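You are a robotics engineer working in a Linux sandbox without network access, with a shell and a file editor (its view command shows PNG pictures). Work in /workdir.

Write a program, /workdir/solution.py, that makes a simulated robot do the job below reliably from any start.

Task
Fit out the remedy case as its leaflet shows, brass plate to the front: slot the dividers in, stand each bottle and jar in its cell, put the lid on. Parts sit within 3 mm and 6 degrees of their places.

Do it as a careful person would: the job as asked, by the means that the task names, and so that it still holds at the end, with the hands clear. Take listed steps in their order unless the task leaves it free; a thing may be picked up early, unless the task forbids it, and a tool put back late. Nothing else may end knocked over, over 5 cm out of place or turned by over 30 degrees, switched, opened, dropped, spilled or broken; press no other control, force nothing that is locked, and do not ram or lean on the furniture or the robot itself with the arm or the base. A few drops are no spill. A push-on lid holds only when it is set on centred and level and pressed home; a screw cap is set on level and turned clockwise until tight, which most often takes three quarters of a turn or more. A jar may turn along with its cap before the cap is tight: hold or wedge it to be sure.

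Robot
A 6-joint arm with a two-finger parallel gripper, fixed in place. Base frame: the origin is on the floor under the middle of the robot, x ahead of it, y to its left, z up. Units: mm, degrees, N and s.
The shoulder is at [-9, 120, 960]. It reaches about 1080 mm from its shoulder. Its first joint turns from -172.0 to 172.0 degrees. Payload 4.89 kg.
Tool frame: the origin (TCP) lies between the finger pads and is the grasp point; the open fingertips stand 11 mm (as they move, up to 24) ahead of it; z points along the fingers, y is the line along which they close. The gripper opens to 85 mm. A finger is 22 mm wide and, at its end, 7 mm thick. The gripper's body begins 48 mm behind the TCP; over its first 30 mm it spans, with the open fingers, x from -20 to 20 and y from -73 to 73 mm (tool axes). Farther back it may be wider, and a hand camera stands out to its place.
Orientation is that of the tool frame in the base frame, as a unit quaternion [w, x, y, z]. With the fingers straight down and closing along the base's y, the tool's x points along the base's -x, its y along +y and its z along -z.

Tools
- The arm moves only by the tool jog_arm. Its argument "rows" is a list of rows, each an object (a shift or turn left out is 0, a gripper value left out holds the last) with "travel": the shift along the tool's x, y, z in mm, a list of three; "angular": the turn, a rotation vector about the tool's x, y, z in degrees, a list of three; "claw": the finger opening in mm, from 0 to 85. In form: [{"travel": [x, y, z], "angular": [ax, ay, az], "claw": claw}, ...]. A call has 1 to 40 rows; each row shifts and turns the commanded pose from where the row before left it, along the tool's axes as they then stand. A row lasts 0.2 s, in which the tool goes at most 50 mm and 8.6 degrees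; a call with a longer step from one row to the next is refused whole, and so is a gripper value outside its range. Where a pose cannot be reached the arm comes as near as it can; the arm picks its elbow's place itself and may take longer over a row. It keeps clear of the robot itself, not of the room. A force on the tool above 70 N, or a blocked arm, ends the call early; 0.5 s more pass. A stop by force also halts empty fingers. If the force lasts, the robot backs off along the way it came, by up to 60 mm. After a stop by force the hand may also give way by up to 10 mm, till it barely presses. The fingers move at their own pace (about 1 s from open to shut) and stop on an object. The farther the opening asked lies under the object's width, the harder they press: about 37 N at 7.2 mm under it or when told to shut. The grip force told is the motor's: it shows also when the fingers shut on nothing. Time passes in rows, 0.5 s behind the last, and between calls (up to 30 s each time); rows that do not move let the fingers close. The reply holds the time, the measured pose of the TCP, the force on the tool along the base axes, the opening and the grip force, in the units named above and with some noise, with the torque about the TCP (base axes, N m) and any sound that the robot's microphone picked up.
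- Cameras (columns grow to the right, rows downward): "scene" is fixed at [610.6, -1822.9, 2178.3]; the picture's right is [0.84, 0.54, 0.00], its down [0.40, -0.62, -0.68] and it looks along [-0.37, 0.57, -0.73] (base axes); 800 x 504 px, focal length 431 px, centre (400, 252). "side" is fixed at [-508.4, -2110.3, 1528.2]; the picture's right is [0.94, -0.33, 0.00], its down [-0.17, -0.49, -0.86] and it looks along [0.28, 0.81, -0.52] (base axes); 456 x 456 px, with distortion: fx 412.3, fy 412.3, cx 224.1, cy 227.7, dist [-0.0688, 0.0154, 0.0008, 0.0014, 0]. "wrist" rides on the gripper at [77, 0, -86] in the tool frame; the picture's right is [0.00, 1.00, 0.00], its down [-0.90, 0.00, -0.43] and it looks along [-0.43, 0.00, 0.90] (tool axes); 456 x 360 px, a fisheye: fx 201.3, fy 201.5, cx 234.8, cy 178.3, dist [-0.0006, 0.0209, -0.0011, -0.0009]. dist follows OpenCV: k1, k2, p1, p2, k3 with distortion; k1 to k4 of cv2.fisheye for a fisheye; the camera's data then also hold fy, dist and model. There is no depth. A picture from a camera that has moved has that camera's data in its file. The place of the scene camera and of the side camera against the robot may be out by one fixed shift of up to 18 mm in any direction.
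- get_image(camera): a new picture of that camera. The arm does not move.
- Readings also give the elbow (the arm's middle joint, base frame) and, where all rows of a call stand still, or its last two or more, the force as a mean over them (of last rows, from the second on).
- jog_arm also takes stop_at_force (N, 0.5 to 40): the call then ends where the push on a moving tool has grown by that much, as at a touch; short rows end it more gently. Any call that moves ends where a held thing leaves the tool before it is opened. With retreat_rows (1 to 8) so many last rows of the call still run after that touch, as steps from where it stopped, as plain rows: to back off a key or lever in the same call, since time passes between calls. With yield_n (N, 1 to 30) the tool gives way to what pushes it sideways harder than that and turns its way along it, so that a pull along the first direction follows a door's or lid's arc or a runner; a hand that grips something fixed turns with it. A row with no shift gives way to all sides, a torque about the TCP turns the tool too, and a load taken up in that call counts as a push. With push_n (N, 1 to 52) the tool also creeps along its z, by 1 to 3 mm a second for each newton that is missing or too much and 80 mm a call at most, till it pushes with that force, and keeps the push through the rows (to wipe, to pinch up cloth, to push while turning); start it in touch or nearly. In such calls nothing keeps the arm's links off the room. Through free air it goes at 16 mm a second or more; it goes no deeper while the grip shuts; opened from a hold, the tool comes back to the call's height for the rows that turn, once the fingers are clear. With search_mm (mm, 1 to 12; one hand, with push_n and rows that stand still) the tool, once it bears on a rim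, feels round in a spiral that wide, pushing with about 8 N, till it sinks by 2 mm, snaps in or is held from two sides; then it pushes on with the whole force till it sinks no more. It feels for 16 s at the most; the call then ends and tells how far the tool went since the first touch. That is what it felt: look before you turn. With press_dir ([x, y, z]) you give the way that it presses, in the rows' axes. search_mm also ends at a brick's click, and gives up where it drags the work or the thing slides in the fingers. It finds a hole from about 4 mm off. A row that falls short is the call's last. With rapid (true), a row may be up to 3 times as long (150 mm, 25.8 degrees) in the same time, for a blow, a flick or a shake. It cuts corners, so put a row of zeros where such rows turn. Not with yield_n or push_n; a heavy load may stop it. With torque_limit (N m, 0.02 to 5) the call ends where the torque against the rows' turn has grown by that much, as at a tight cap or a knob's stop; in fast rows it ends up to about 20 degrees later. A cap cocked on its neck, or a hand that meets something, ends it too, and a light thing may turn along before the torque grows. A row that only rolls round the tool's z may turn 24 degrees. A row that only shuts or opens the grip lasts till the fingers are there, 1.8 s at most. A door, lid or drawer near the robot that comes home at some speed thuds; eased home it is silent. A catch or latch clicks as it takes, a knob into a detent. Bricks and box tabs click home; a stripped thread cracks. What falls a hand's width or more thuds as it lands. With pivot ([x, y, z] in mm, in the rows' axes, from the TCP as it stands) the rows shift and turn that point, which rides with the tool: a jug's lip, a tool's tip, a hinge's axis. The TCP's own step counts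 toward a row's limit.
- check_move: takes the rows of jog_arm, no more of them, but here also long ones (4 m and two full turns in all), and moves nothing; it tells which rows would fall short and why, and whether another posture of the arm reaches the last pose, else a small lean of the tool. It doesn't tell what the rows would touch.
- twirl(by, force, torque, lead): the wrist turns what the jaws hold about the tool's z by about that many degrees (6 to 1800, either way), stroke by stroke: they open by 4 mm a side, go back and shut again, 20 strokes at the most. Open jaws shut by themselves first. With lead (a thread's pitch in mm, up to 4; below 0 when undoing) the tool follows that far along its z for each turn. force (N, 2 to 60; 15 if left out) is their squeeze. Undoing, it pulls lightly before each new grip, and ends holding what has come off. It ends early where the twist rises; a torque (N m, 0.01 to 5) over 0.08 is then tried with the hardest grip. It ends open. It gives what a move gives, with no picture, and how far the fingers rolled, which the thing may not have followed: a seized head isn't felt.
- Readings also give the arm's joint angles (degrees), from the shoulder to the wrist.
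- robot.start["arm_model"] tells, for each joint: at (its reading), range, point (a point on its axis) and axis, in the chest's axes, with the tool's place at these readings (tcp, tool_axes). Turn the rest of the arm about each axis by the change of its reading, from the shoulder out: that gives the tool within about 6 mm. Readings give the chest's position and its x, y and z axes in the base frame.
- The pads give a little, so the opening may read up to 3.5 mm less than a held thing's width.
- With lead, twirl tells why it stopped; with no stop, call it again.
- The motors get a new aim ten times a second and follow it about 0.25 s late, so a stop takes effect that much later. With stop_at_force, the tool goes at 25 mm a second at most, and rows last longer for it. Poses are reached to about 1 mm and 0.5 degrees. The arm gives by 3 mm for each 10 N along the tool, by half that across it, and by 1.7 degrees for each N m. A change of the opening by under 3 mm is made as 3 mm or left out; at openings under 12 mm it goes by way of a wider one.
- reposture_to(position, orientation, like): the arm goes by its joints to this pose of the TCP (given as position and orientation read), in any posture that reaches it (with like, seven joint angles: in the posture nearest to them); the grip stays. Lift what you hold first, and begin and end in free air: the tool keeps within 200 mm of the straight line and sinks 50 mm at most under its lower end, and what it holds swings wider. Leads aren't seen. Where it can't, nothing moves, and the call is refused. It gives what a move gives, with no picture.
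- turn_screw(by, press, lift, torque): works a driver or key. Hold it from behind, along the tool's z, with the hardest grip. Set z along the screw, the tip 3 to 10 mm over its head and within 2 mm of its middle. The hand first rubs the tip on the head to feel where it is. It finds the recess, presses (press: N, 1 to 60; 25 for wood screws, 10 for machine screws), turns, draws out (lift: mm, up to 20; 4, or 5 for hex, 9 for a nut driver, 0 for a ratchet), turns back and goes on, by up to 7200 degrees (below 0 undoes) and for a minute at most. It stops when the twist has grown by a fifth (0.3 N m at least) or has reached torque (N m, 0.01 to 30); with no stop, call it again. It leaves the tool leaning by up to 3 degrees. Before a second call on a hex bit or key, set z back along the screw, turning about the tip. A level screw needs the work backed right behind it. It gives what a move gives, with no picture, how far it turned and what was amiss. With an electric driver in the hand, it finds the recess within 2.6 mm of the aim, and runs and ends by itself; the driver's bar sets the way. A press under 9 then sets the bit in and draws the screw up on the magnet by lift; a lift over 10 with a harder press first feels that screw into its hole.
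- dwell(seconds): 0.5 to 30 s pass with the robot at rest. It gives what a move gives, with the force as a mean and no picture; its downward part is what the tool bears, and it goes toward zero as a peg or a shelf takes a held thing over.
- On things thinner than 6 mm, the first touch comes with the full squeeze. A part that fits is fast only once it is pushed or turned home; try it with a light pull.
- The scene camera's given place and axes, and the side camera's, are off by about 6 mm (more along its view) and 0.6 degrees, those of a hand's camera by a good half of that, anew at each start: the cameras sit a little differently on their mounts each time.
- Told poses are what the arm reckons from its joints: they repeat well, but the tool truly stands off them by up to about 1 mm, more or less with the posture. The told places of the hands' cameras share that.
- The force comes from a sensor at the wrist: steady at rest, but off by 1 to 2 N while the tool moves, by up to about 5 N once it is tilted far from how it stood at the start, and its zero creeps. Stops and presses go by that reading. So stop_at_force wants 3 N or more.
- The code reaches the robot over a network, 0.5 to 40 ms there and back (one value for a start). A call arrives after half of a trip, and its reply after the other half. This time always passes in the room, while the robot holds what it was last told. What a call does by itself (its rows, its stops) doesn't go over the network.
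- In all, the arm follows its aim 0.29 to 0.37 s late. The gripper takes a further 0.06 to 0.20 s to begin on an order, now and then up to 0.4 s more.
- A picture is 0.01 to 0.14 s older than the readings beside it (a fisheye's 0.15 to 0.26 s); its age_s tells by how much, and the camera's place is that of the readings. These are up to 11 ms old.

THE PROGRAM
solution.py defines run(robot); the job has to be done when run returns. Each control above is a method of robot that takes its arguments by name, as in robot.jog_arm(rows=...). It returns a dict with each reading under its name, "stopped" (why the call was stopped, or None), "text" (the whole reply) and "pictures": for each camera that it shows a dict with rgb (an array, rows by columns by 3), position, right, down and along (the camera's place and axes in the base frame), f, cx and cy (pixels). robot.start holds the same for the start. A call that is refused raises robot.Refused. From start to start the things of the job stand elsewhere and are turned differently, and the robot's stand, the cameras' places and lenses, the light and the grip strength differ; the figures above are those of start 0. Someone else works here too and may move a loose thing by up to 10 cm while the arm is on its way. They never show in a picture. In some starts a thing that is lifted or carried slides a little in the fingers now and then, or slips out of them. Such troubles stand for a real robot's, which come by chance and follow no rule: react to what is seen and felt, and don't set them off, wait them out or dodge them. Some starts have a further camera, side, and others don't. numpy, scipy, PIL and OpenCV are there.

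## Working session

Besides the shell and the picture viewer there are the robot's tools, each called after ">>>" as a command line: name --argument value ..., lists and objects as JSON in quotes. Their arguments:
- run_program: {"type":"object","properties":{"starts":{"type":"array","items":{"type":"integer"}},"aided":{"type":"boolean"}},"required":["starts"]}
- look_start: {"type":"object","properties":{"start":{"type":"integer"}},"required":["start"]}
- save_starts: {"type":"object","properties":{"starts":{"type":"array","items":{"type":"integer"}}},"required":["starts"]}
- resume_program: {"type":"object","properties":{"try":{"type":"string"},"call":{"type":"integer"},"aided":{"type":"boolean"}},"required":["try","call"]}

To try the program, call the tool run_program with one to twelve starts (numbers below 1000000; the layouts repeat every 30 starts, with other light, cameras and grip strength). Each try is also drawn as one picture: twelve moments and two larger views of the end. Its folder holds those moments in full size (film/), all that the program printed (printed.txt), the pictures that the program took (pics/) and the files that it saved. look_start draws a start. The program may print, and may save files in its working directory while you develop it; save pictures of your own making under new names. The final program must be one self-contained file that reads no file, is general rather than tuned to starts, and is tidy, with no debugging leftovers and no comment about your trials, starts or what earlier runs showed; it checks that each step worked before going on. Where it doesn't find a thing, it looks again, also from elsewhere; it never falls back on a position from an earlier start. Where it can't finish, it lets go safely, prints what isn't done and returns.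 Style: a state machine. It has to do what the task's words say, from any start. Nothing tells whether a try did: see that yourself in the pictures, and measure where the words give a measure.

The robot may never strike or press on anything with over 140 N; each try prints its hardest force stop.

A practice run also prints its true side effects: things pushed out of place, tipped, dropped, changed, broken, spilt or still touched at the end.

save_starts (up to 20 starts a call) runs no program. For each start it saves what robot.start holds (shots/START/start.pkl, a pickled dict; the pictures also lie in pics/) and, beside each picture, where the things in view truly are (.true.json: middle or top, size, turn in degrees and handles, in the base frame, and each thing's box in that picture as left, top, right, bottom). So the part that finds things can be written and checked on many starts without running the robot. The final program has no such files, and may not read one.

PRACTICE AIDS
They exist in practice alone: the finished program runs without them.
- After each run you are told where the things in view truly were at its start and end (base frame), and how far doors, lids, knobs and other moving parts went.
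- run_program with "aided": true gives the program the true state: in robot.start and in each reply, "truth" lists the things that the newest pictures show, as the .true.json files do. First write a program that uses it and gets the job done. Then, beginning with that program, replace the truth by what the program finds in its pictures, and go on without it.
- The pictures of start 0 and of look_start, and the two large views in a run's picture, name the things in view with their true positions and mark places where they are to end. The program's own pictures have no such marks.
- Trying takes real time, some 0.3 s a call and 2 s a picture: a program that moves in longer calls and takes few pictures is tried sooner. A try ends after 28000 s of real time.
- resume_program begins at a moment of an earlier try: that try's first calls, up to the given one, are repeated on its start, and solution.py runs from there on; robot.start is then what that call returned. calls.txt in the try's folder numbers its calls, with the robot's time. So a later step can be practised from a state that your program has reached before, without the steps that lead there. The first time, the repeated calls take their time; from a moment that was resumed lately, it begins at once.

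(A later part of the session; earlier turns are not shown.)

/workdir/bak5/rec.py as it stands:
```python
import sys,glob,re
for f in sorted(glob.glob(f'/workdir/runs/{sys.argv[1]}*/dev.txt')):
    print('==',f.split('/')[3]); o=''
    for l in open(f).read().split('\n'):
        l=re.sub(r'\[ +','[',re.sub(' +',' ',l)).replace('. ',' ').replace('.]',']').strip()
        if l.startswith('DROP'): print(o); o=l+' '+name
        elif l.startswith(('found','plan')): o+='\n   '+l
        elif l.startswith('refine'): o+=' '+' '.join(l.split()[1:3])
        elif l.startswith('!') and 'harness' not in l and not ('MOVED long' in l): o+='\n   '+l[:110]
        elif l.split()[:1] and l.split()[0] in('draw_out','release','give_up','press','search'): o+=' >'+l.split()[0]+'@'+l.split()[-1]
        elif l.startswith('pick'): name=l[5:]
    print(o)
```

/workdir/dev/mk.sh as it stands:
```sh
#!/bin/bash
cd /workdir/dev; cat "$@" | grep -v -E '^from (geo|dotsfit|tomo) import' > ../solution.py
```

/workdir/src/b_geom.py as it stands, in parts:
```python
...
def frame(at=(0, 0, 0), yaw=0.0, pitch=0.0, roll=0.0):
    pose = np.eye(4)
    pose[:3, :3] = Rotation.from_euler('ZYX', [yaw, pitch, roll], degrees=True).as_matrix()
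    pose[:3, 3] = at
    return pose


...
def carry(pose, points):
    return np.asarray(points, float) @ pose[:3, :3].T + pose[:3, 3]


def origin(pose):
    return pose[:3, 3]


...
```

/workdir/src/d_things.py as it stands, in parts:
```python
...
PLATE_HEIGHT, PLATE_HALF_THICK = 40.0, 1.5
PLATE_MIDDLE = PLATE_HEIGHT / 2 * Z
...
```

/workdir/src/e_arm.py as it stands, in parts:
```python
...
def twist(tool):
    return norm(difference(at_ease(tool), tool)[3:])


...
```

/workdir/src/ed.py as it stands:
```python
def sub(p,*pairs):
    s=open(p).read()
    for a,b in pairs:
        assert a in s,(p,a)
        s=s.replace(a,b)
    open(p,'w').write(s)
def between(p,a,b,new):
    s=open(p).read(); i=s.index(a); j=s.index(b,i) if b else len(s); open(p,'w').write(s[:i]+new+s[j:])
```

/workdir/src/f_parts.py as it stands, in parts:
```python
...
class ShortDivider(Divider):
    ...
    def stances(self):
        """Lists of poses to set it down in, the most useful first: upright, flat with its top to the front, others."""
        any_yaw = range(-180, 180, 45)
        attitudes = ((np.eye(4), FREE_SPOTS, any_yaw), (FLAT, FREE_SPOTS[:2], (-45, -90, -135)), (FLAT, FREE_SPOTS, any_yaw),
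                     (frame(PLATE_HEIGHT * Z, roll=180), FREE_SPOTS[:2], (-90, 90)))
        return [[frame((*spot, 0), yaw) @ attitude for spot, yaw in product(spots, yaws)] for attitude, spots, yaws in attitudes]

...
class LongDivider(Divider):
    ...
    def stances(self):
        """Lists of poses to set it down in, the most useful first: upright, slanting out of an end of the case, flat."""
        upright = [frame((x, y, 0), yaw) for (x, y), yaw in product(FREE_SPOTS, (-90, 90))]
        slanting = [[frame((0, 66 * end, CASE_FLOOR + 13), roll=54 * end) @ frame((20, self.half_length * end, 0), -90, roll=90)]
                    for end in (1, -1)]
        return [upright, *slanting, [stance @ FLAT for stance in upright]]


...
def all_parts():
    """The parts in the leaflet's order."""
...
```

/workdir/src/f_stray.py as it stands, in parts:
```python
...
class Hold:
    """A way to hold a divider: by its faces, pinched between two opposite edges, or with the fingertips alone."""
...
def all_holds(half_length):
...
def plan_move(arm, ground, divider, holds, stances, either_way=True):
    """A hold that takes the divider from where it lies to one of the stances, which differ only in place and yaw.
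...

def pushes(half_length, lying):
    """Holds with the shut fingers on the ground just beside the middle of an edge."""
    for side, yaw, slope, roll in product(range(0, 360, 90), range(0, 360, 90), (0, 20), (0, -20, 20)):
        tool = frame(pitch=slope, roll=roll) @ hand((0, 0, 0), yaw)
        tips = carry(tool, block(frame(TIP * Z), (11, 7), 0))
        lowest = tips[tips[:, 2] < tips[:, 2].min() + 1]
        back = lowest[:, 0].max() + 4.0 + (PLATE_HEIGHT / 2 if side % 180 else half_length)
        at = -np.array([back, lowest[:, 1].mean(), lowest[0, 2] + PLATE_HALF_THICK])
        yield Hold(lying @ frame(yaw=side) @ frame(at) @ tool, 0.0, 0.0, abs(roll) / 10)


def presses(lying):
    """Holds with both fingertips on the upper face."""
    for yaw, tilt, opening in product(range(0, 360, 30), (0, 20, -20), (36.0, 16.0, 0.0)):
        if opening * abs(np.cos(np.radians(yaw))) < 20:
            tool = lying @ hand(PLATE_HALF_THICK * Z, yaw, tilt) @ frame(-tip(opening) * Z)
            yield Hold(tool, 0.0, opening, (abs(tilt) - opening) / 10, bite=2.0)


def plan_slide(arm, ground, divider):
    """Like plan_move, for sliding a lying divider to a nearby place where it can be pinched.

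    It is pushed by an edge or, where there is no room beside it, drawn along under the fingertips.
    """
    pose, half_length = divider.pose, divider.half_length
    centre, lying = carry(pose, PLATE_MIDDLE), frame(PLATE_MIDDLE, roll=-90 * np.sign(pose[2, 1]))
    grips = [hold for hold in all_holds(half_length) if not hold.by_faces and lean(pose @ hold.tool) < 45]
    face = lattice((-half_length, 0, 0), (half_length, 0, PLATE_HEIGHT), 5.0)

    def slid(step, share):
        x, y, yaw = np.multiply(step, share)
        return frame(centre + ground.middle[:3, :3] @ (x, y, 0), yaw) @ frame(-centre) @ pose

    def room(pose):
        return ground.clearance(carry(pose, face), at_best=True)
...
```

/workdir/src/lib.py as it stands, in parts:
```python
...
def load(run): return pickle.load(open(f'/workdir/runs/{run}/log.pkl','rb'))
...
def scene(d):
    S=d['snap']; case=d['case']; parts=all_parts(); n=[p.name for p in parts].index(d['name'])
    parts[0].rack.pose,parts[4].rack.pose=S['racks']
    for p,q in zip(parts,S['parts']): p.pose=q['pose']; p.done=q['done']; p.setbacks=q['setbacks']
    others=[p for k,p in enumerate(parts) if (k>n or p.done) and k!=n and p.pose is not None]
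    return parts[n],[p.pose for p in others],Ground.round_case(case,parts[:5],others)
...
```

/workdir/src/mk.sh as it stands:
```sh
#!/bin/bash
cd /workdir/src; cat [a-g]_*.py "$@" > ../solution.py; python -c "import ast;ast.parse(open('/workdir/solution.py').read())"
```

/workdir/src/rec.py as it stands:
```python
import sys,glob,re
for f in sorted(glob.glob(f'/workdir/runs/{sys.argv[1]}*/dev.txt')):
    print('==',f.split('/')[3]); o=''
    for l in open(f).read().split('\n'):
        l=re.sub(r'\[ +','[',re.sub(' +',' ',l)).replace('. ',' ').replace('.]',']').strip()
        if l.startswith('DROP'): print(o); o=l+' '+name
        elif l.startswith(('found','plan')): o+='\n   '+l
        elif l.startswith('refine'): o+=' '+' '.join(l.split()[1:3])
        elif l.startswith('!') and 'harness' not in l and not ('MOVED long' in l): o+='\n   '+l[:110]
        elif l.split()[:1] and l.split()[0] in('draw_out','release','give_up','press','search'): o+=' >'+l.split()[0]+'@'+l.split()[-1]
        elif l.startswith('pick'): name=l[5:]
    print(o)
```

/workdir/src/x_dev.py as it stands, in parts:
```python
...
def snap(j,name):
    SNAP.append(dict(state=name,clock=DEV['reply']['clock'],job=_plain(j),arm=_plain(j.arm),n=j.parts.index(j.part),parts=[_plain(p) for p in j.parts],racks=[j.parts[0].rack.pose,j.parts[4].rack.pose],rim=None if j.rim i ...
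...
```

```bash
cd /workdir/src; python rec.py 026_start103 | cut -c1-150 | head -12;  python rec.py 026_start104 | cut -c1-150 | head -48; python rec.py 026_start109 | cut -c1-150 | tail -24
```

```text
== 026_start103
 >release@105.7 >release@158.7 >release@204.1 >release@253.4
DROP rackroll long divider t 274.1 #62 0.53
   found [102 243 10] normal 26 up 64 true [-0.2 -1.8 -2.9] tilt 65
   ! trouble the fingers cannot get at it #72 0.47
   found [102 243 11] normal 27 up 63 true [0 -2.4 -2.4] tilt 65
   ! trouble the fingers cannot get at it #82 0.39 #86 0.41
   found [103 243 10] normal 25 up 65 true [0.2 -2.2 -1.2] tilt 65
   ! trouble the fingers cannot get at it #96 0.35 #100 0.36
   found [103 243 10] normal 26 up 64 true [0.3 -2 -2 ] tilt 65
   ! trouble the fingers cannot get at it #110 0.36
   found [95 240 20] normal 36 up 54 true [-4.2 -5.3 -14 ] tilt 65
== 026_start104

DROP rackroll short divider 1 t 81.1 #34 0.47
   found [34 189 25] normal 79 up 11 true [0 -2.1 -2.6] tilt 8
   plan w 3.2 20.0 at [0 0 16] cost 0.0 lean 11 0 twist 25 5 to [-100 -40 20] up 1.0 >release@193.4
DROP way short divider 2 t 212.5 #51 0.61
   found [26 162 11] normal 26 up 116 true [0.4 -1.4 0.4] tilt 116
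   plan w 40.0 46.0 at [24 -2 21] cost 8.1 lean 24 22 twist 27 137 to [-100 -40 8] up 0.0
   ! trouble the fingers shut to 33 mm #61 0.56
   found [26 160 9] normal 21 up 111 true [0 -0.3 0.1] tilt 113
   plan w 40.0 46.0 at [43 -3 20] cost 5.8 lean 16 5 twist 24 138 to [-100 -40 8] up 0.0
   ! trouble the fingers shut to 33 mm #71 0.43 #75 0.41
   found [26 157 10] normal 23 up 113 true [-0.2 -1.3 1.1] tilt 112
   plan w 81.0 85.0 at [0 1 39] cost 4.2 lean 8 15 twist 72 16 to [-100 -40 8] up 0.0 #85 0.84
   found [-101 -39 1] normal 0 up 90 true [0.6 -0.1 -0.2] tilt 90
   plan w 81.0 85.0 at [0 3 11] cost 3.9 lean 30 60 twist 30 132 to [-100 0 20] up 1.0 #95 0.88
   found [-114 14 2] normal 0 up 90 true [-0.1 0.1 1.3] tilt 90
   plan w 81.0 85.0 at [0 3 11] cost 3.9 lean 30 60 twist 65 149 to [-100 0 20] up 1.0 #105 0.69
   found [-97 13 2] normal 0 up 90 true [-1 -0.1 -0.2] tilt 90
   plan w 40.0 46.0 at [20 -2 20] cost 1.8 lean 0 0 twist 75 36 to [-100 -0 8] up 0.0 #115 0.81
   found [-100 0 1] normal 0 up 90 true [0.2 0.1 -0.7] tilt 90
   plan w 81.0 85.0 at [0 3 11] cost 3.9 lean 30 60 twist 63 149 to [-100 0 20] up 1.0 #125 0.91
   found [-100 0 20] normal 90 up 0 true [0 -0 -0.8] tilt 0
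   plan w 3.2 20.0 at [0 0 16] cost 0.0 lean 0 0 twist 55 6 to [-100 -40 20] up 1.0 >release@911.5
DROP case short divider 3 t 930.4 #142 0.88
   found [-1 53 12] normal 0 up 90 true [-0.8 -0.1 0.7] tilt 90
   ! trouble the fingers cannot get at it #152 0.82
   found [-1 52 12] normal 0 up 90 true [0.6 0.1 0.7] tilt 90
   ! trouble the fingers cannot get at it #162 0.78
   found [-1 53 12] normal 0 up 90 true [-0.6 -0.1 0.6] tilt 90
   ! trouble the fingers cannot get at it #172 0.71
   found [-1 52 12] normal 0 up 90 true [-0.5 -0.1 0.7] tilt 90
   ! trouble the fingers cannot get at it #182 0.63
   found [-1 52 11] normal 0 up 90 true [-0.5 -0.1 0.8] tilt 90
   ! trouble the fingers cannot get at it #192 0.58
   found [-1 52 12] normal 0 up 90 true [-0.6 -0.1 1 ] tilt 90
   ! trouble the fingers cannot get at it #202 0.54
   found [-1 52 11] normal 0 up 90 true [-0.7 -0.1 1 ] tilt 90
   ! trouble the fingers cannot get at it #212 0.43 #216 0.44
   found [-2 55 21] normal 0 up 90 true [-3.2 -9.6 0.4] tilt 90
   plan w 0.0 0.0 at [0 2 20] cost 0.0 lean 0 0 twist 71 76 to [-2 -3 21] up -0.0 #226 0.96
   found [0 25 12] normal 0 up 90 true [0.1 0.1 0.6] tilt 90
   plan w 0.0 16.0 at [0 -2 20] cost -1.6 lean 0 0 twist 75 89 to [0 1 12] up -0.0 #236 0.98
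   found [0 26 12] normal 0 up 90 true [0.5 0.1 0.3] tilt 90
   plan w 0.0 16.0 at [0 -2 20] cost -1.6 lean 0 0 twist 76 89 to [0 1 12] up -0.0 #246 0.96
   found [0 26 11] normal 0 up 90 true [-0.7 -0.1 0.3] tilt 90
   plan w 0.0 16.0 at [0 2 20] cost -1.6 lean 0 0 twist 75 89 to [0 1 11] up 0.0 #256 0.97
   found [1 26 11] normal 0 up 90 true [0.5 0.1 0.9] tilt 90
   plan w 81.0 85.0 at [0 3 11] cost 3.9 lean 30 60 twist 58 135 to [-100 0 20] up 1.0 #155 0.85
   found [-101 1 21] normal 89 up 1 true [-0.8 -0.6 -0.3] tilt 0
   plan w 3.2 20.0 at [0 0 16] cost 0.0 lean 1 0 twist 38 3 to [-100 -40 20] up 1.0 >release@1181.7
DROP wayroll long divider t 1201.8 #172 0.53
   found [104 181 12] normal 29 up 61 true [0.5 0.9 -0.9] tilt 64
   plan w 40.0 46.0 at [-25 -5 19] cost 4.5 lean 19 55 twist 107 86 to [-0 125 104] up -0.0
   ! trouble the fingers shut to 29 mm #182 0.50
   found [103 182 12] normal 27 up 63 true [0.9 0.9 -1.5] tilt 66
   plan w 40.0 46.0 at [-25 -3 20] cost 2.9 lean 22 54 twist 109 88 to [0 125 104] up -0.0
   ! trouble the fingers shut to 29 mm #192 0.43 #196 0.41
   found [102 182 12] normal 28 up 62 true [0.1 -1.2 -1.8] tilt 65
   plan w 40.0 46.0 at [-25 -3 20] cost 2.9 lean 23 54 twist 110 88 to [-0 125 104] up -0.0
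   ! trouble the fingers shut to 32 mm #206 0.40 #210 0.41
   found [101 183 10] normal 0 up 90 true [-0.9 0.8 1.3] tilt 68
   plan w 40.0 52.0 at [-41 2 20] cost 2.4 lean 20 34 twist 75 110 to [0 125 104] up -0.0
   ! trouble the fingers shut to 32 mm #220 0.39 #224 0.38
   found [105 184 11] normal 8 up 82 true [-0.6 1.8 -1.4] tilt 72
   plan w 40.0 52.0 at [-50 -2 20] cost 0.8 lean 8 54 twist 68 116 to [0 125 104] up -0.0 #234 0.58
   found [13 165 43] normal 14 up 88 true [-0.7 0.9 -0.8] tilt 90
   plan w 40.0 52.0 at [1 -1 20] cost 0.6 lean 34 34 twist 68 81 to [0 125 104] up -0.0 #244 0.62
   found [-2 126 89] normal 50 up 90 true [-0.2 -0.6 -1.6] tilt 90
   plan w 3.2 20.0 at [29 0 18] cost 0.3 lean 67 30 twist 68 84 to [-100 0 20] up 1.0 #254 0.90
   found [-99 -1 20] normal 89 up 1 true [0.1 0.5 0.3] tilt 0
   plan w 3.2 20.0 at [0 0 16] cost 0.0 lean 1 0 twist 84 84 to [-100 0 20] up 1.0 >release@1999.5
```

```bash
cd /workdir/src; cat > t_pl.py <<'E'
import sys
exec(open('lib.py').read())
run,k=sys.argv[1],int(sys.argv[2])
S=[s for s in pickle.load(open(f'/workdir/runs/{run}/snap.pkl','rb')) if s['state']=='fetch'][k]
parts=all_parts(); part,_,G=scene(dict(snap=S,case=S['job']['case'],name=parts[S['n']].name)); c=S['job']['case']
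print((inv(c)@part.pose)[:3])
class A:
    n=0
    def route(s,*w):
        s.n+=1
        if s.n<int(sys.argv[3]): print('   at',np.rint(origin(inv(c)@w[2])),'z',w[2][:3,2],'x',w[2][:3,0],'twist %.0f'%twist(w[2]))
        return None
for i,st in enumerate(part.stances()):
    a=A(); plan_move(a,G,part,all_holds(part.half_length),[c@s for s in st]); print('kind',i,a.n)
a=A(); plan_slide(a,G,part); print('slide',a.n)
E
python t_pl.py 026_start103 0 5
```

```text
[[ -0.     0.44  -0.9  119.6 ]
 [ -1.    -0.     0.   242.81]
 [ -0.     0.9    0.44   1.58]]
kind 0 0
kind 1 0
kind 2 0
kind 3 0
   at [108. 354.  24.] z [-0.44 -0.04 -0.9 ] x [-0.89 -0.08  0.44] twist 36
   at [108. 358.  24.] z [-0.44 -0.04 -0.9 ] x [ 0.09 -1.   -0.  ] twist 70
   at [110. 358.  24.] z [-0.11 -0.01 -0.99] x [ 0.09 -1.   -0.  ] twist 66
   at [109. 348.  25.] z [-0.44  0.31 -0.84] x [-0.89 -0.08  0.44] twist 43
slide 230
```

```bash
cd /workdir/src; python - <<'E'
from ed import *
sub('f_stray.py',('''    centre, lying = carry(pose, PLATE_MIDDLE), frame(PLATE_MIDDLE, roll=-90 * np.sign(pose[2, 1]))
''','''    centre = carry(pose, PLATE_MIDDLE)
    level = inv(pose) @ frame(centre, np.degrees(np.arctan2(pose[1, 0], pose[0, 0])))
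    under = level @ frame((carry(pose, divider.corners)[:, 2].min() - centre[2]) * Z)
'''),
('pushes(half_length, lying)','pushes(half_length, under)'),('presses(lying)','presses(level)'),
('lowest[0, 2] + PLATE_HALF_THICK])','lowest[0, 2]])'),('Hold(lying @','Hold(under @'),('tool = lying @','tool = level @'),
('just beside the middle of an edge."""','just beside the middle of an edge; under is a level frame there."""'),
)
sub('f_stray.py',('"""Holds with the shut fingers on the ground just beside the middle of an edge; under is a level frame there."""','"""Holds with the shut fingers on the ground beside an edge, given a level frame on the ground under the middle."""'),
('"""Holds with both fingertips on the upper face."""','"""Holds with both fingertips on the upper face, given a level frame in the middle."""'))
E
python t_pl.py 026_start103 0 5; ./mk.sh x_dev.py
```

```text
[[ -0.     0.44  -0.9  119.6 ]
 [ -1.    -0.     0.   242.81]
 [ -0.     0.9    0.44   1.58]]
kind 0 0
kind 1 0
kind 2 0
kind 3 0
   at [103. 358.  17.] z [ 0.34  0.03 -0.94] x [ 0.09 -1.   -0.  ] twist 68
   at [103. 352.  20.] z [ 0.31  0.35 -0.88] x [ 0.08 -0.94 -0.34] twist 68
   at [103. 358.  17.] z [ 0.34  0.03 -0.94] x [-0.09  1.    0.  ] twist 116
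   at [103. 352.  20.] z [ 0.31  0.35 -0.88] x [-0.08  0.94  0.34] twist 120
slide 126
```

>>> run_program --starts '[150,151,152,153,154,155,156,157,158,159,160,161]' --aided true

```text
start 150: the program ran to its end; ended at 1340 s after 1706 calls; force stops 0; side effects: none; picture: runs/027_start150/film.png
truly, at the start (base frame, mm): short divider middle [760.0, 537.0, 775.0], turned -86.0 degrees; short divider middle [763.0, 497.0, 775.0], turned -86.0 degrees; short divider middle [766.0, 457.0, 775.0], turned -86.0 degrees; short divider middle [769.0, 418.0, 775.0], turned -86.0 degrees; long divider middle [857.0, 485.0, 775.0], turned -86.0 degrees; hawthorn tincture bottle middle [647.0, 57.0, 791.0], turned -86.0 degrees; valerian tincture bottle middle [602.0, 449.0, 791.0], turned -10.0 degrees; arnica tincture bottle middle [726.0, -57.0, 791.0], turned -86.0 degrees; thyme tincture bottle middle [682.0, 381.0, 791.0], turned -86.0 degrees; yarrow tincture bottle middle [666.0, -122.0, 791.0], turned -86.0 degrees; corked violet jar middle [613.0, 556.0, 792.0], turned -86.0 degrees; corked marigold jar middle [719.0, -109.0, 792.0], turned -168.0 degrees; corked sage jar middle [657.0, -2.0, 792.0], turned -86.0 degrees; corked rose jar middle [620.0, 401.0, 792.0], turned -86.0 degrees; corked linden jar middle [719.0, 33.0, 792.0], turned -86.0 degrees; case lid middle [859.0, -22.0, 796.0], turned -86.0 degrees
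truly, at the end (base frame, mm): short divider middle [744.0, 285.0, 782.0], turned -87.0 degrees; short divider middle [746.0, 245.0, 782.0], turned -87.0 degrees; short divider middle [749.0, 205.0, 782.0], turned -87.0 degrees; short divider middle [751.0, 165.0, 782.0], turned -87.0 degrees; long divider middle [747.0, 225.0, 782.0], turned -87.0 degrees; hawthorn tincture bottle middle [764.0, 305.0, 801.0], turned -87.0 degrees; valerian tincture bottle middle [766.0, 265.0, 801.0], turned -9.0 degrees; arnica tincture bottle middle [768.0, 226.0, 801.0], turned -117.0 degrees; thyme tincture bottle middle [771.0, 187.0, 801.0], turned -86.0 degrees; yarrow tincture bottle middle [670.0, -196.0, 760.0], turned 63.0 degrees; corked violet jar middle [613.0, 556.0, 792.0], turned -86.0 degrees; corked marigold jar middle [719.0, -109.0, 792.0], turned -168.0 degrees; corked sage jar middle [657.0, -2.0, 792.0], turned -86.0 degrees; corked rose jar middle [620.0, 401.0, 792.0], turned -86.0 degrees; corked linden jar middle [719.0, 33.0, 792.0], turned -86.0 degrees; case lid middle [859.0, -22.0, 796.0], turned -86.0 degrees
hawthorn bottle: it did not go in
yarrow bottle: the part slipped out of the fingers
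yarrow bottle: it is not where it was
yarrow bottle: it is not to be seen
yarrow bottle: it is not to be seen
yarrow bottle: it is not where it was
yarrow bottle: it is not where it was
yarrow bottle: it is not to be seen
yarrow bottle: it is out of reach
yarrow bottle: it is out of reach
yarrow bottle: the fingers shut to 10 mm
yarrow bottle: it is not to be seen
Not done: yarrow bottle, violet jar, marigold jar, sage jar, rose jar, linden jar, lid

start 151: the program ran to its end; ended at 783 s after 714 calls; force stops 0; side effects: none; picture: runs/027_start151/film.png
truly, at the start (base frame, mm): short divider middle [748.0, 346.0, 775.0], turned -94.0 degrees; short divider middle [745.0, 306.0, 775.0], turned -94.0 degrees; short divider middle [743.0, 266.0, 775.0], turned -94.0 degrees; short divider middle [740.0, 226.0, 775.0], turned -94.0 degrees; long divider middle [837.0, 280.0, 775.0], turned -94.0 degrees; hawthorn tincture bottle middle [568.0, -113.0, 791.0], turned -94.0 degrees; valerian tincture bottle middle [599.0, 296.0, 791.0], turned -94.0 degrees; arnica tincture bottle middle [648.0, -235.0, 791.0], turned 163.0 degrees; thyme tincture bottle middle [648.0, 202.0, 791.0], turned -94.0 degrees; yarrow tincture bottle middle [576.0, -276.0, 791.0], turned -8.0 degrees; corked violet jar middle [605.0, 385.0, 792.0], turned -94.0 degrees; corked marigold jar middle [632.0, -298.0, 792.0], turned -94.0 degrees; corked sage jar middle [569.0, -174.0, 792.0], turned -94.0 degrees; corked rose jar middle [590.0, 231.0, 792.0], turned -94.0 degrees; corked linden jar middle [636.0, -148.0, 792.0], turned -94.0 degrees; case lid middle [767.0, -221.0, 796.0], turned -94.0 degrees
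truly, at the end (base frame, mm): short divider middle [694.0, 98.0, 782.0], turned -94.0 degrees; short divider middle [689.0, 19.0, 782.0], turned -94.0 degrees; short divider middle [686.0, -20.0, 782.0], turned -94.0 degrees; long divider middle [690.0, 39.0, 782.0], turned 86.0 degrees; hawthorn tincture bottle middle [714.0, 119.0, 801.0], turned -94.0 degrees; valerian tincture bottle middle [713.0, 77.0, 801.0], turned -94.0 degrees; arnica tincture bottle middle [709.0, 37.0, 801.0], turned 163.0 degrees; thyme tincture bottle middle [708.0, -2.0, 801.0], turned -94.0 degrees; yarrow tincture bottle middle [704.0, -43.0, 801.0], turned -8.0 degrees; corked violet jar middle [675.0, 120.0, 802.0], turned -94.0 degrees; corked marigold jar middle [673.0, 81.0, 802.0], turned -94.0 degrees; corked sage jar middle [670.0, 40.0, 802.0], turned -94.0 degrees; corked rose jar middle [667.0, 0.0, 802.0], turned -94.0 degrees; corked linden jar middle [664.0, -39.0, 802.0], turned -99.0 degrees; case lid middle [690.0, 39.0, 844.0], turned -94.0 degrees; remedy case middle [691.0, 39.0, 780.0], turned -94.0 degrees
long divider: the part slipped out of the fingers
The case is fitted out and its lid is on.

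start 152: the program ran to its end; ended at 742 s after 664 calls; force stops 0; side effects: none; picture: runs/027_start152/film.png
truly, at the start (base frame, mm): short divider middle [747.0, 302.0, 775.0], turned -98.0 degrees; short divider middle [742.0, 263.0, 775.0], turned -98.0 degrees; short divider middle [736.0, 223.0, 775.0], turned -98.0 degrees; short divider middle [731.0, 183.0, 775.0], turned -98.0 degrees; long divider middle [831.0, 230.0, 775.0], turned -98.0 degrees; hawthorn tincture bottle middle [518.0, -142.0, 791.0], turned -14.0 degrees; valerian tincture bottle middle [595.0, 262.0, 791.0], turned -98.0 degrees; arnica tincture bottle middle [589.0, -272.0, 791.0], turned -98.0 degrees; thyme tincture bottle middle [638.0, 165.0, 791.0], turned -98.0 degrees; yarrow tincture bottle middle [517.0, -323.0, 791.0], turned -98.0 degrees; corked violet jar middle [607.0, 351.0, 792.0], turned -98.0 degrees; corked marigold jar middle [586.0, -332.0, 792.0], turned -98.0 degrees; corked sage jar middle [533.0, -204.0, 792.0], turned -98.0 degrees; corked rose jar middle [582.0, 198.0, 792.0], turned -98.0 degrees; corked linden jar middle [590.0, -196.0, 792.0], turned 29.0 degrees; case lid middle [726.0, -265.0, 796.0], turned -98.0 degrees
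truly, at the end (base frame, mm): short divider middle [678.0, 59.0, 782.0], turned -98.0 degrees; short divider middle [673.0, 19.0, 782.0], turned -98.0 degrees; short divider middle [668.0, -20.0, 782.0], turned -98.0 degrees; short divider middle [663.0, -59.0, 782.0], turned -98.0 degrees; long divider middle [670.0, 0.0, 782.0], turned -98.0 degrees; hawthorn tincture bottle middle [701.0, 77.0, 801.0], turned -14.0 degrees; valerian tincture bottle middle [696.0, 37.0, 801.0], turned -98.0 degrees; arnica tincture bottle middle [692.0, -2.0, 801.0], turned -98.0 degrees; thyme tincture bottle middle [685.0, -42.0, 801.0], turned -97.0 degrees; yarrow tincture bottle middle [679.0, -83.0, 801.0], turned -98.0 degrees; corked violet jar middle [662.0, 81.0, 802.0], turned -97.0 degrees; corked marigold jar middle [655.0, 40.0, 802.0], turned -98.0 degrees; corked sage jar middle [651.0, 3.0, 802.0], turned -98.0 degrees; corked rose jar middle [646.0, -37.0, 802.0], turned -98.0 degrees; corked linden jar middle [639.0, -76.0, 802.0], turned 29.0 degrees; case lid middle [670.0, -1.0, 844.0], turned -98.0 degrees
The case is fitted out and its lid is on.

start 153: the program ran to its end; ended at 724 s after 654 calls; force stops 0; side effects: none; picture: runs/027_start153/film.png
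truly, at the start (base frame, mm): short divider middle [709.0, 382.0, 775.0], turned -86.0 degrees; short divider middle [712.0, 342.0, 775.0], turned -86.0 degrees; short divider middle [715.0, 302.0, 775.0], turned -86.0 degrees; short divider middle [718.0, 262.0, 775.0], turned -86.0 degrees; long divider middle [806.0, 328.0, 775.0], turned -86.0 degrees; hawthorn tincture bottle middle [593.0, -98.0, 791.0], turned -86.0 degrees; valerian tincture bottle middle [586.0, 313.0, 791.0], turned 139.0 degrees; arnica tincture bottle middle [671.0, -213.0, 791.0], turned -86.0 degrees; thyme tincture bottle middle [630.0, 226.0, 791.0], turned -86.0 degrees; yarrow tincture bottle middle [610.0, -277.0, 791.0], turned -86.0 degrees; corked violet jar middle [563.0, 401.0, 792.0], turned -86.0 degrees; corked marigold jar middle [680.0, -272.0, 792.0], turned -86.0 degrees; corked sage jar middle [602.0, -157.0, 792.0], turned -86.0 degrees; corked rose jar middle [569.0, 246.0, 792.0], turned -86.0 degrees; corked linden jar middle [665.0, -123.0, 792.0], turned -86.0 degrees; case lid middle [804.0, -178.0, 796.0], turned -86.0 degrees
truly, at the end (base frame, mm): short divider middle [691.0, 129.0, 782.0], turned -86.0 degrees; short divider middle [694.0, 90.0, 782.0], turned -86.0 degrees; short divider middle [697.0, 50.0, 782.0], turned -86.0 degrees; short divider middle [699.0, 10.0, 782.0], turned -86.0 degrees; long divider middle [695.0, 70.0, 782.0], turned -86.0 degrees; hawthorn tincture bottle middle [711.0, 152.0, 801.0], turned -91.0 degrees; valerian tincture bottle middle [713.0, 112.0, 801.0], turned 139.0 degrees; arnica tincture bottle middle [716.0, 72.0, 801.0], turned -86.0 degrees; thyme tincture bottle middle [719.0, 31.0, 801.0], turned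 -91.0 degrees; yarrow tincture bottle middle [721.0, -9.0, 801.0], turned -86.0 degrees; corked violet jar middle [671.0, 148.0, 802.0], turned -92.0 degrees; corked marigold jar middle [672.0, 109.0, 802.0], turned -86.0 degrees; corked sage jar middle [676.0, 68.0, 802.0], turned -86.0 degrees; corked rose jar middle [678.0, 28.0, 802.0], turned -86.0 degrees; corked linden jar middle [682.0, -10.0, 802.0], turned -86.0 degrees; case lid middle [695.0, 70.0, 844.0], turned -86.0 degrees
The case is fitted out and its lid is on.

start 154: the program ran to its end; ended at 793 s after 913 calls; force stops 0; side effects: none; picture: runs/027_start154/film.png
truly, at the start (base frame, mm): short divider middle [954.0, 218.0, 775.0], turned -104.0 degrees; short divider middle [944.0, 179.0, 775.0], turned -104.0 degrees; short divider middle [934.0, 140.0, 775.0], turned -104.0 degrees; short divider middle [925.0, 101.0, 775.0], turned -104.0 degrees; long divider middle [1029.0, 137.0, 775.0], turned -104.0 degrees; hawthorn tincture bottle middle [694.0, -202.0, 791.0], turned -104.0 degrees; valerian tincture bottle middle [795.0, 212.0, 791.0], turned 37.0 degrees; arnica tincture bottle middle [711.0, -343.0, 791.0], turned -106.0 degrees; thyme tincture bottle middle [830.0, 94.0, 791.0], turned -104.0 degrees; yarrow tincture bottle middle [656.0, -378.0, 791.0], turned -104.0 degrees; corked violet jar middle [819.0, 297.0, 792.0], turned -118.0 degrees; corked marigold jar middle [724.0, -395.0, 792.0], turned -104.0 degrees; corked sage jar middle [692.0, -275.0, 792.0], turned 132.0 degrees; corked rose jar middle [778.0, 133.0, 792.0], turned -104.0 degrees; corked linden jar middle [755.0, -248.0, 792.0], turned -104.0 degrees; case lid middle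 [870.0, -344.0, 796.0], turned -104.0 degrees
truly, at the end (base frame, mm): short divider middle [857.0, -16.0, 782.0], turned -103.0 degrees; short divider middle [849.0, -54.0, 782.0], turned -103.0 degrees; short divider middle [840.0, -93.0, 782.0], turned -102.0 degrees; short divider middle [831.0, -132.0, 782.0], turned -103.0 degrees; long divider middle [843.0, -74.0, 782.0], turned -103.0 degrees; hawthorn tincture bottle middle [881.0, -1.0, 801.0], turned -103.0 degrees; valerian tincture bottle middle [872.0, -38.0, 801.0], turned 38.0 degrees; arnica tincture bottle middle [863.0, -79.0, 801.0], turned -105.0 degrees; thyme tincture bottle middle [854.0, -117.0, 801.0], turned -102.0 degrees; yarrow tincture bottle middle [847.0, -157.0, 801.0], turned -103.0 degrees; corked violet jar middle [842.0, 6.0, 802.0], turned -116.0 degrees; corked marigold jar middle [833.0, -31.0, 802.0], turned -103.0 degrees; corked sage jar middle [825.0, -70.0, 802.0], turned 133.0 degrees; corked rose jar middle [816.0, -110.0, 802.0], turned -103.0 degrees; corked linden jar middle [807.0, -148.0, 802.0], turned -103.0 degrees; case lid middle [843.0, -74.0, 844.0], turned -103.0 degrees
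thyme bottle: it did not go in
thyme bottle: it did not go in
thyme bottle: it did not go in
The case is fitted out and its lid is on.

start 155: the program ran to its end; ended at 956 s after 818 calls; force stops 0; side effects: none; picture: runs/027_start155/film.png
truly, at the start (base frame, mm): short divider middle [810.0, 262.0, 775.0], turned -96.0 degrees; short divider middle [806.0, 222.0, 775.0], turned -96.0 degrees; short divider middle [801.0, 183.0, 775.0], turned -96.0 degrees; short divider middle [797.0, 143.0, 775.0], turned -96.0 degrees; long divider middle [896.0, 192.0, 775.0], turned -96.0 degrees; hawthorn tincture bottle middle [608.0, -188.0, 791.0], turned -96.0 degrees; valerian tincture bottle middle [659.0, 219.0, 791.0], turned -96.0 degrees; arnica tincture bottle middle [685.0, -308.0, 791.0], turned -97.0 degrees; thyme tincture bottle middle [711.0, 139.0, 791.0], turned 144.0 degrees; yarrow tincture bottle middle [593.0, -367.0, 791.0], turned -96.0 degrees; corked violet jar middle [669.0, 308.0, 792.0], turned -96.0 degrees; corked marigold jar middle [653.0, -390.0, 792.0], turned 47.0 degrees; corked sage jar middle [606.0, -248.0, 792.0], turned -96.0 degrees; corked rose jar middle [647.0, 155.0, 792.0], turned -96.0 degrees; corked linden jar middle [680.0, -241.0, 792.0], turned 70.0 degrees; case lid middle [801.0, -305.0, 796.0], turned -96.0 degrees
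truly, at the end (base frame, mm): short divider middle [747.0, 18.0, 782.0], turned -98.0 degrees; short divider middle [732.0, -102.0, 782.0], turned -97.0 degrees; long divider middle [739.0, -42.0, 782.0], turned -97.0 degrees; hawthorn tincture bottle middle [770.0, 35.0, 801.0], turned -97.0 degrees; valerian tincture bottle middle [765.0, -5.0, 801.0], turned -91.0 degrees; arnica tincture bottle middle [760.0, -45.0, 801.0], turned -98.0 degrees; thyme tincture bottle middle [754.0, -85.0, 801.0], turned 144.0 degrees; yarrow tincture bottle middle [750.0, -124.0, 801.0], turned -97.0 degrees; corked violet jar middle [730.0, 39.0, 802.0], turned -97.0 degrees; corked marigold jar middle [725.0, -1.0, 802.0], turned 40.0 degrees; corked sage jar middle [719.0, -39.0, 802.0], turned -98.0 degrees; corked rose jar middle [715.0, -79.0, 802.0], turned -98.0 degrees; corked linden jar middle [709.0, -118.0, 802.0], turned 69.0 degrees; case lid middle [740.0, -43.0, 844.0], turned -97.0 degrees; remedy case middle [739.0, -42.0, 780.0], turned -97.0 degrees; cream work board middle [740.0, -42.0, 753.0], turned -96.0 degrees
short divider 3: the part slipped out of the fingers
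The case is fitted out and its lid is on.

start 156: the program ran to its end; ended at 689 s after 682 calls; force stops 0; side effects: none; picture: runs/027_start156/film.png
truly, at the start (base frame, mm): short divider middle [875.0, 229.0, 775.0], turned -100.0 degrees; short divider middle [868.0, 189.0, 775.0], turned -100.0 degrees; short divider middle [861.0, 150.0, 775.0], turned -100.0 degrees; short divider middle [854.0, 110.0, 775.0], turned -100.0 degrees; long divider middle [956.0, 153.0, 775.0], turned -100.0 degrees; hawthorn tincture bottle middle [645.0, -208.0, 791.0], turned -100.0 degrees; valerian tincture bottle middle [722.0, 195.0, 791.0], turned -100.0 degrees; arnica tincture bottle middle [693.0, -338.0, 791.0], turned -100.0 degrees; thyme tincture bottle middle [760.0, 97.0, 791.0], turned -100.0 degrees; yarrow tincture bottle middle [618.0, -386.0, 791.0], turned -100.0 degrees; corked violet jar middle [754.0, 280.0, 792.0], turned -178.0 degrees; corked marigold jar middle [671.0, -400.0, 792.0], turned -104.0 degrees; corked sage jar middle [639.0, -268.0, 792.0], turned -100.0 degrees; corked rose jar middle [706.0, 132.0, 792.0], turned -100.0 degrees; corked linden jar middle [718.0, -239.0, 792.0], turned 153.0 degrees; case lid middle [830.0, -337.0, 796.0], turned -100.0 degrees
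truly, at the end (base frame, mm): short divider middle [794.0, -11.0, 782.0], turned -100.0 degrees; short divider middle [787.0, -50.0, 782.0], turned -100.0 degrees; short divider middle [774.0, -129.0, 782.0], turned -99.0 degrees; long divider middle [784.0, -70.0, 782.0], turned -100.0 degrees; hawthorn tincture bottle middle [818.0, 5.0, 801.0], turned -100.0 degrees; valerian tincture bottle middle [811.0, -35.0, 801.0], turned -100.0 degrees; arnica tincture bottle middle [804.0, -74.0, 801.0], turned -100.0 degrees; thyme tincture bottle middle [797.0, -113.0, 801.0], turned -100.0 degrees; yarrow tincture bottle middle [789.0, -152.0, 801.0], turned -101.0 degrees; corked violet jar middle [777.0, 12.0, 802.0], turned -178.0 degrees; corked marigold jar middle [770.0, -28.0, 802.0], turned -104.0 degrees; corked sage jar middle [764.0, -65.0, 802.0], turned -101.0 degrees; corked rose jar middle [757.0, -106.0, 802.0], turned -101.0 degrees; corked linden jar middle [750.0, -146.0, 802.0], turned 153.0 degrees; case lid middle [783.0, -70.0, 844.0], turned -100.0 degrees; remedy case middle [784.0, -70.0, 780.0], turned -100.0 degrees
The case is fitted out and its lid is on.

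start 157: the program ran to its end; ended at 1045 s after 1000 calls; force stops 0; side effects: none; picture: runs/027_start157/film.png
truly, at the start (base frame, mm): short divider middle [703.0, 460.0, 775.0], turned -82.0 degrees; short divider middle [709.0, 421.0, 775.0], turned -82.0 degrees; short divider middle [715.0, 381.0, 775.0], turned -82.0 degrees; short divider middle [721.0, 342.0, 775.0], turned -82.0 degrees; long divider middle [804.0, 415.0, 775.0], turned -82.0 degrees; hawthorn tincture bottle middle [623.0, -26.0, 791.0], turned -82.0 degrees; valerian tincture bottle middle [568.0, 380.0, 791.0], turned -82.0 degrees; arnica tincture bottle middle [710.0, -135.0, 791.0], turned -82.0 degrees; thyme tincture bottle middle [636.0, 299.0, 791.0], turned -82.0 degrees; yarrow tincture bottle middle [654.0, -204.0, 791.0], turned -82.0 degrees; corked violet jar middle [555.0, 469.0, 792.0], turned -82.0 degrees; corked marigold jar middle [707.0, -192.0, 792.0], turned 58.0 degrees; corked sage jar middle [637.0, -85.0, 792.0], turned -82.0 degrees; corked rose jar middle [573.0, 315.0, 792.0], turned -82.0 degrees; corked linden jar middle [707.0, -63.0, 792.0], turned -148.0 degrees; case lid middle [840.0, -91.0, 796.0], turned -82.0 degrees
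truly, at the end (base frame, mm): short divider middle [720.0, 90.0, 782.0], turned -81.0 degrees; long divider middle [711.0, 149.0, 782.0], turned -81.0 degrees; hawthorn tincture bottle middle [719.0, 231.0, 801.0], turned -81.0 degrees; valerian tincture bottle middle [725.0, 192.0, 801.0], turned -82.0 degrees; arnica tincture bottle middle [732.0, 151.0, 801.0], turned -82.0 degrees; thyme tincture bottle middle [737.0, 113.0, 801.0], turned -82.0 degrees; yarrow tincture bottle middle [743.0, 74.0, 801.0], turned -82.0 degrees; corked violet jar middle [679.0, 226.0, 802.0], turned -81.0 degrees; corked marigold jar middle [685.0, 185.0, 802.0], turned 58.0 degrees; corked sage jar middle [691.0, 146.0, 802.0], turned -81.0 degrees; corked rose jar middle [698.0, 105.0, 802.0], turned -82.0 degrees; corked linden jar middle [703.0, 68.0, 802.0], turned -147.0 degrees; case lid middle [711.0, 148.0, 844.0], turned -81.0 degrees; remedy case middle [711.0, 148.0, 780.0], turned -82.0 degrees; cream work board middle [713.0, 149.0, 753.0], turned -82.0 degrees; remedy case leaflet middle [1050.0, 125.0, 873.0], turned -82.0 degrees
sage jar: it is not to be seen
sage jar: it is not to be seen
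The case is fitted out and its lid is on.

start 158: the program ran to its end; ended at 720 s after 675 calls; force stops 0; side effects: none; picture: runs/027_start158/film.png
truly, at the start (base frame, mm): short divider middle [623.0, 494.0, 775.0], turned -81.0 degrees; short divider middle [629.0, 454.0, 775.0], turned -81.0 degrees; short divider middle [636.0, 415.0, 775.0], turned -81.0 degrees; short divider middle [643.0, 376.0, 775.0], turned -81.0 degrees; long divider middle [724.0, 450.0, 775.0], turned -81.0 degrees; hawthorn tincture bottle middle [539.0, 7.0, 791.0], turned -64.0 degrees; valerian tincture bottle middle [490.0, 411.0, 791.0], turned -81.0 degrees; arnica tincture bottle middle [627.0, -105.0, 791.0], turned 37.0 degrees; thyme tincture bottle middle [559.0, 331.0, 791.0], turned -81.0 degrees; yarrow tincture bottle middle [586.0, -171.0, 791.0], turned -81.0 degrees; corked violet jar middle [456.0, 514.0, 792.0], turned 158.0 degrees; corked marigold jar middle [655.0, -160.0, 792.0], turned -81.0 degrees; corked sage jar middle [567.0, -53.0, 792.0], turned -81.0 degrees; corked rose jar middle [480.0, 355.0, 792.0], turned -154.0 degrees; corked linden jar middle [626.0, -12.0, 792.0], turned -81.0 degrees; case lid middle [770.0, -54.0, 796.0], turned -81.0 degrees
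truly, at the end (base frame, mm): short divider middle [646.0, 123.0, 782.0], turned -80.0 degrees; long divider middle [636.0, 182.0, 782.0], turned -81.0 degrees; hawthorn tincture bottle middle [643.0, 264.0, 801.0], turned -65.0 degrees; valerian tincture bottle middle [648.0, 226.0, 801.0], turned -81.0 degrees; thyme tincture bottle middle [664.0, 147.0, 801.0], turned -80.0 degrees; yarrow tincture bottle middle [670.0, 106.0, 801.0], turned -81.0 degrees; corked violet jar middle [603.0, 256.0, 802.0], turned 159.0 degrees; corked marigold jar middle [609.0, 217.0, 802.0], turned -81.0 degrees; corked sage jar middle [617.0, 179.0, 802.0], turned -81.0 degrees; corked rose jar middle [623.0, 138.0, 802.0], turned -157.0 degrees; corked linden jar middle [629.0, 100.0, 802.0], turned -81.0 degrees; case lid middle [636.0, 183.0, 844.0], turned -81.0 degrees; remedy case middle [636.0, 182.0, 780.0], turned -81.0 degrees; cream work board middle [639.0, 182.0, 753.0], turned -81.0 degrees; remedy case leaflet middle [965.0, 53.0, 873.0], turned -88.0 degrees
The case is fitted out and its lid is on.

start 159: the program ran to its end; ended at 701 s after 785 calls; force stops 0; side effects: none; picture: runs/027_start159/film.png
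truly, at the start (base frame, mm): short divider middle [942.0, 146.0, 775.0], turned -105.0 degrees; short divider middle [932.0, 107.0, 775.0], turned -105.0 degrees; short divider middle [922.0, 69.0, 775.0], turned -105.0 degrees; short divider middle [912.0, 30.0, 775.0], turned -105.0 degrees; long divider middle [1017.0, 64.0, 775.0], turned -105.0 degrees; hawthorn tincture bottle middle [677.0, -270.0, 791.0], turned -105.0 degrees; valerian tincture bottle middle [787.0, 125.0, 791.0], turned -105.0 degrees; arnica tincture bottle middle [715.0, -404.0, 791.0], turned -105.0 degrees; thyme tincture bottle middle [817.0, 24.0, 791.0], turned -105.0 degrees; yarrow tincture bottle middle [636.0, -446.0, 791.0], turned -105.0 degrees; corked violet jar middle [820.0, 181.0, 792.0], turned 76.0 degrees; corked marigold jar middle [704.0, -464.0, 792.0], turned -105.0 degrees; corked sage jar middle [667.0, -330.0, 792.0], turned -105.0 degrees; corked rose jar middle [765.0, 63.0, 792.0], turned -105.0 degrees; corked linden jar middle [738.0, -317.0, 792.0], turned -105.0 degrees; case lid middle [852.0, -414.0, 796.0], turned -105.0 degrees
truly, at the end (base frame, mm): short divider middle [843.0, -86.0, 782.0], turned -105.0 degrees; long divider middle [827.0, -144.0, 782.0], turned -105.0 degrees; hawthorn tincture bottle middle [867.0, -72.0, 801.0], turned -104.0 degrees; valerian tincture bottle middle [857.0, -110.0, 801.0], turned -105.0 degrees; arnica tincture bottle middle [848.0, -150.0, 801.0], turned -105.0 degrees; thyme tincture bottle middle [836.0, -188.0, 801.0], turned -104.0 degrees; yarrow tincture bottle middle [827.0, -227.0, 801.0], turned -104.0 degrees; corked violet jar middle [828.0, -62.0, 802.0], turned 77.0 degrees; corked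 marigold jar middle [819.0, -101.0, 802.0], turned -104.0 degrees; corked sage jar middle [809.0, -140.0, 802.0], turned -104.0 degrees; corked rose jar middle [798.0, -179.0, 802.0], turned -104.0 degrees; corked linden jar middle [789.0, -216.0, 802.0], turned -104.0 degrees; case lid middle [828.0, -144.0, 844.0], turned -104.0 degrees; remedy case middle [828.0, -144.0, 780.0], turned -105.0 degrees; cream work board middle [829.0, -145.0, 753.0], turned -105.0 degrees; remedy case leaflet middle [1103.0, -288.0, 873.0], turned -109.0 degrees
The case is fitted out and its lid is on.

start 160: the program ran to its end; ended at 717 s after 687 calls; force stops 0; side effects: none; picture: runs/027_start160/film.png
truly, at the start (base frame, mm): short divider middle [555.0, 624.0, 775.0], turned -76.0 degrees; short divider middle [565.0, 585.0, 775.0], turned -76.0 degrees; short divider middle [575.0, 546.0, 775.0], turned -76.0 degrees; short divider middle [585.0, 507.0, 775.0], turned -76.0 degrees; long divider middle [660.0, 588.0, 775.0], turned -76.0 degrees; hawthorn tincture bottle middle [525.0, 131.0, 791.0], turned -76.0 degrees; valerian tincture bottle middle [429.0, 530.0, 791.0], turned -76.0 degrees; arnica tincture bottle middle [622.0, 32.0, 791.0], turned -76.0 degrees; thyme tincture bottle middle [505.0, 456.0, 791.0], turned -76.0 degrees; yarrow tincture bottle middle [574.0, -42.0, 791.0], turned -76.0 degrees; corked violet jar middle [407.0, 617.0, 792.0], turned -76.0 degrees; corked marigold jar middle [642.0, -25.0, 792.0], turned -76.0 degrees; corked sage jar middle [544.0, 74.0, 792.0], turned -76.0 degrees; corked rose jar middle [440.0, 466.0, 792.0], turned -76.0 degrees; corked linden jar middle [600.0, 119.0, 792.0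], turned -76.0 degrees; case lid middle [747.0, 89.0, 796.0], turned -76.0 degrees
truly, at the end (base frame, mm): short divider middle [578.0, 372.0, 782.0], turned -76.0 degrees; short divider middle [609.0, 257.0, 782.0], turned -75.0 degrees; long divider middle [593.0, 314.0, 782.0], turned -75.0 degrees; hawthorn tincture bottle middle [594.0, 397.0, 801.0], turned -76.0 degrees; valerian tincture bottle middle [604.0, 359.0, 801.0], turned -75.0 degrees; arnica tincture bottle middle [613.0, 319.0, 801.0], turned -75.0 degrees; thyme tincture bottle middle [623.0, 280.0, 801.0], turned -75.0 degrees; yarrow tincture bottle middle [632.0, 242.0, 801.0], turned -71.0 degrees; corked violet jar middle [553.0, 387.0, 802.0], turned -75.0 degrees; corked marigold jar middle [564.0, 348.0, 802.0], turned -75.0 degrees; corked sage jar middle [574.0, 310.0, 802.0], turned -75.0 degrees; corked rose jar middle [584.0, 271.0, 802.0], turned -76.0 degrees; corked linden jar middle [593.0, 232.0, 802.0], turned -76.0 degrees; case lid middle [593.0, 315.0, 844.0], turned -75.0 degrees; remedy case middle [593.0, 315.0, 780.0], turned -75.0 degrees; cream work board middle [597.0, 315.0, 753.0], turned -76.0 degrees
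short divider 3: it did not go in
The case is fitted out and its lid is on.

start 161: the program ran to its end; ended at 1302 s after 1346 calls; force stops 0; side effects: none; picture: runs/027_start161/film.png
truly, at the start (base frame, mm): short divider middle [613.0, 557.0, 775.0], turned -78.0 degrees; short divider middle [622.0, 517.0, 775.0], turned -78.0 degrees; short divider middle [630.0, 478.0, 775.0], turned -78.0 degrees; short divider middle [639.0, 439.0, 775.0], turned -78.0 degrees; long divider middle [717.0, 518.0, 775.0], turned -78.0 degrees; hawthorn tincture bottle middle [586.0, 59.0, 791.0], turned -105.0 degrees; valerian tincture bottle middle [484.0, 467.0, 791.0], turned -78.0 degrees; arnica tincture bottle middle [651.0, -39.0, 791.0], turned -144.0 degrees; thyme tincture bottle middle [557.0, 391.0, 791.0], turned -78.0 degrees; yarrow tincture bottle middle [610.0, -109.0, 791.0], turned -78.0 degrees; corked violet jar middle [467.0, 531.0, 792.0], turned -142.0 degrees; corked marigold jar middle [667.0, -115.0, 792.0], turned 29.0 degrees; corked sage jar middle [580.0, -10.0, 792.0], turned 141.0 degrees; corked rose jar middle [493.0, 403.0, 792.0], turned -78.0 degrees; corked linden jar middle [641.0, 51.0, 792.0], turned -78.0 degrees; case lid middle [787.0, 16.0, 796.0], turned -78.0 degrees
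truly, at the end (base frame, mm): short divider middle [632.0, 305.0, 782.0], turned -78.0 degrees; short divider middle [640.0, 266.0, 782.0], turned -79.0 degrees; short divider middle [648.0, 227.0, 782.0], turned -78.0 degrees; short divider middle [656.0, 188.0, 782.0], turned -78.0 degrees; long divider middle [644.0, 246.0, 782.0], turned -78.0 degrees; hawthorn tincture bottle middle [582.0, 117.0, 769.0], turned -176.0 degrees; valerian tincture bottle middle [484.0, 467.0, 791.0], turned -78.0 degrees; arnica tincture bottle middle [651.0, -39.0, 791.0], turned -144.0 degrees; thyme tincture bottle middle [557.0, 391.0, 791.0], turned -78.0 degrees; yarrow tincture bottle middle [610.0, -109.0, 791.0], turned -78.0 degrees; corked violet jar middle [467.0, 531.0, 792.0], turned -142.0 degrees; corked marigold jar middle [667.0, -115.0, 792.0], turned 29.0 degrees; corked sage jar middle [580.0, -10.0, 792.0], turned 141.0 degrees; corked rose jar middle [493.0, 403.0, 792.0], turned -78.0 degrees; corked linden jar middle [641.0, 51.0, 792.0], turned -78.0 degrees; case lid middle [787.0, 16.0, 796.0], turned -78.0 degrees
hawthorn bottle: the part slipped out of the fingers
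hawthorn bottle: it is not where it was
hawthorn bottle: it is not to be seen
hawthorn bottle: it is not to be seen
hawthorn bottle: it is not to be seen
hawthorn bottle: it is not to be seen
hawthorn bottle: it is not to be seen
hawthorn bottle: it is not to be seen
hawthorn bottle: it is not to be seen
hawthorn bottle: it is not to be seen
hawthorn bottle: it is not to be seen
Not done: hawthorn bottle, valerian bottle, arnica bottle, thyme bottle, yarrow bottle, violet jar, marigold jar, sage jar, rose jar, linden jar, lid
```

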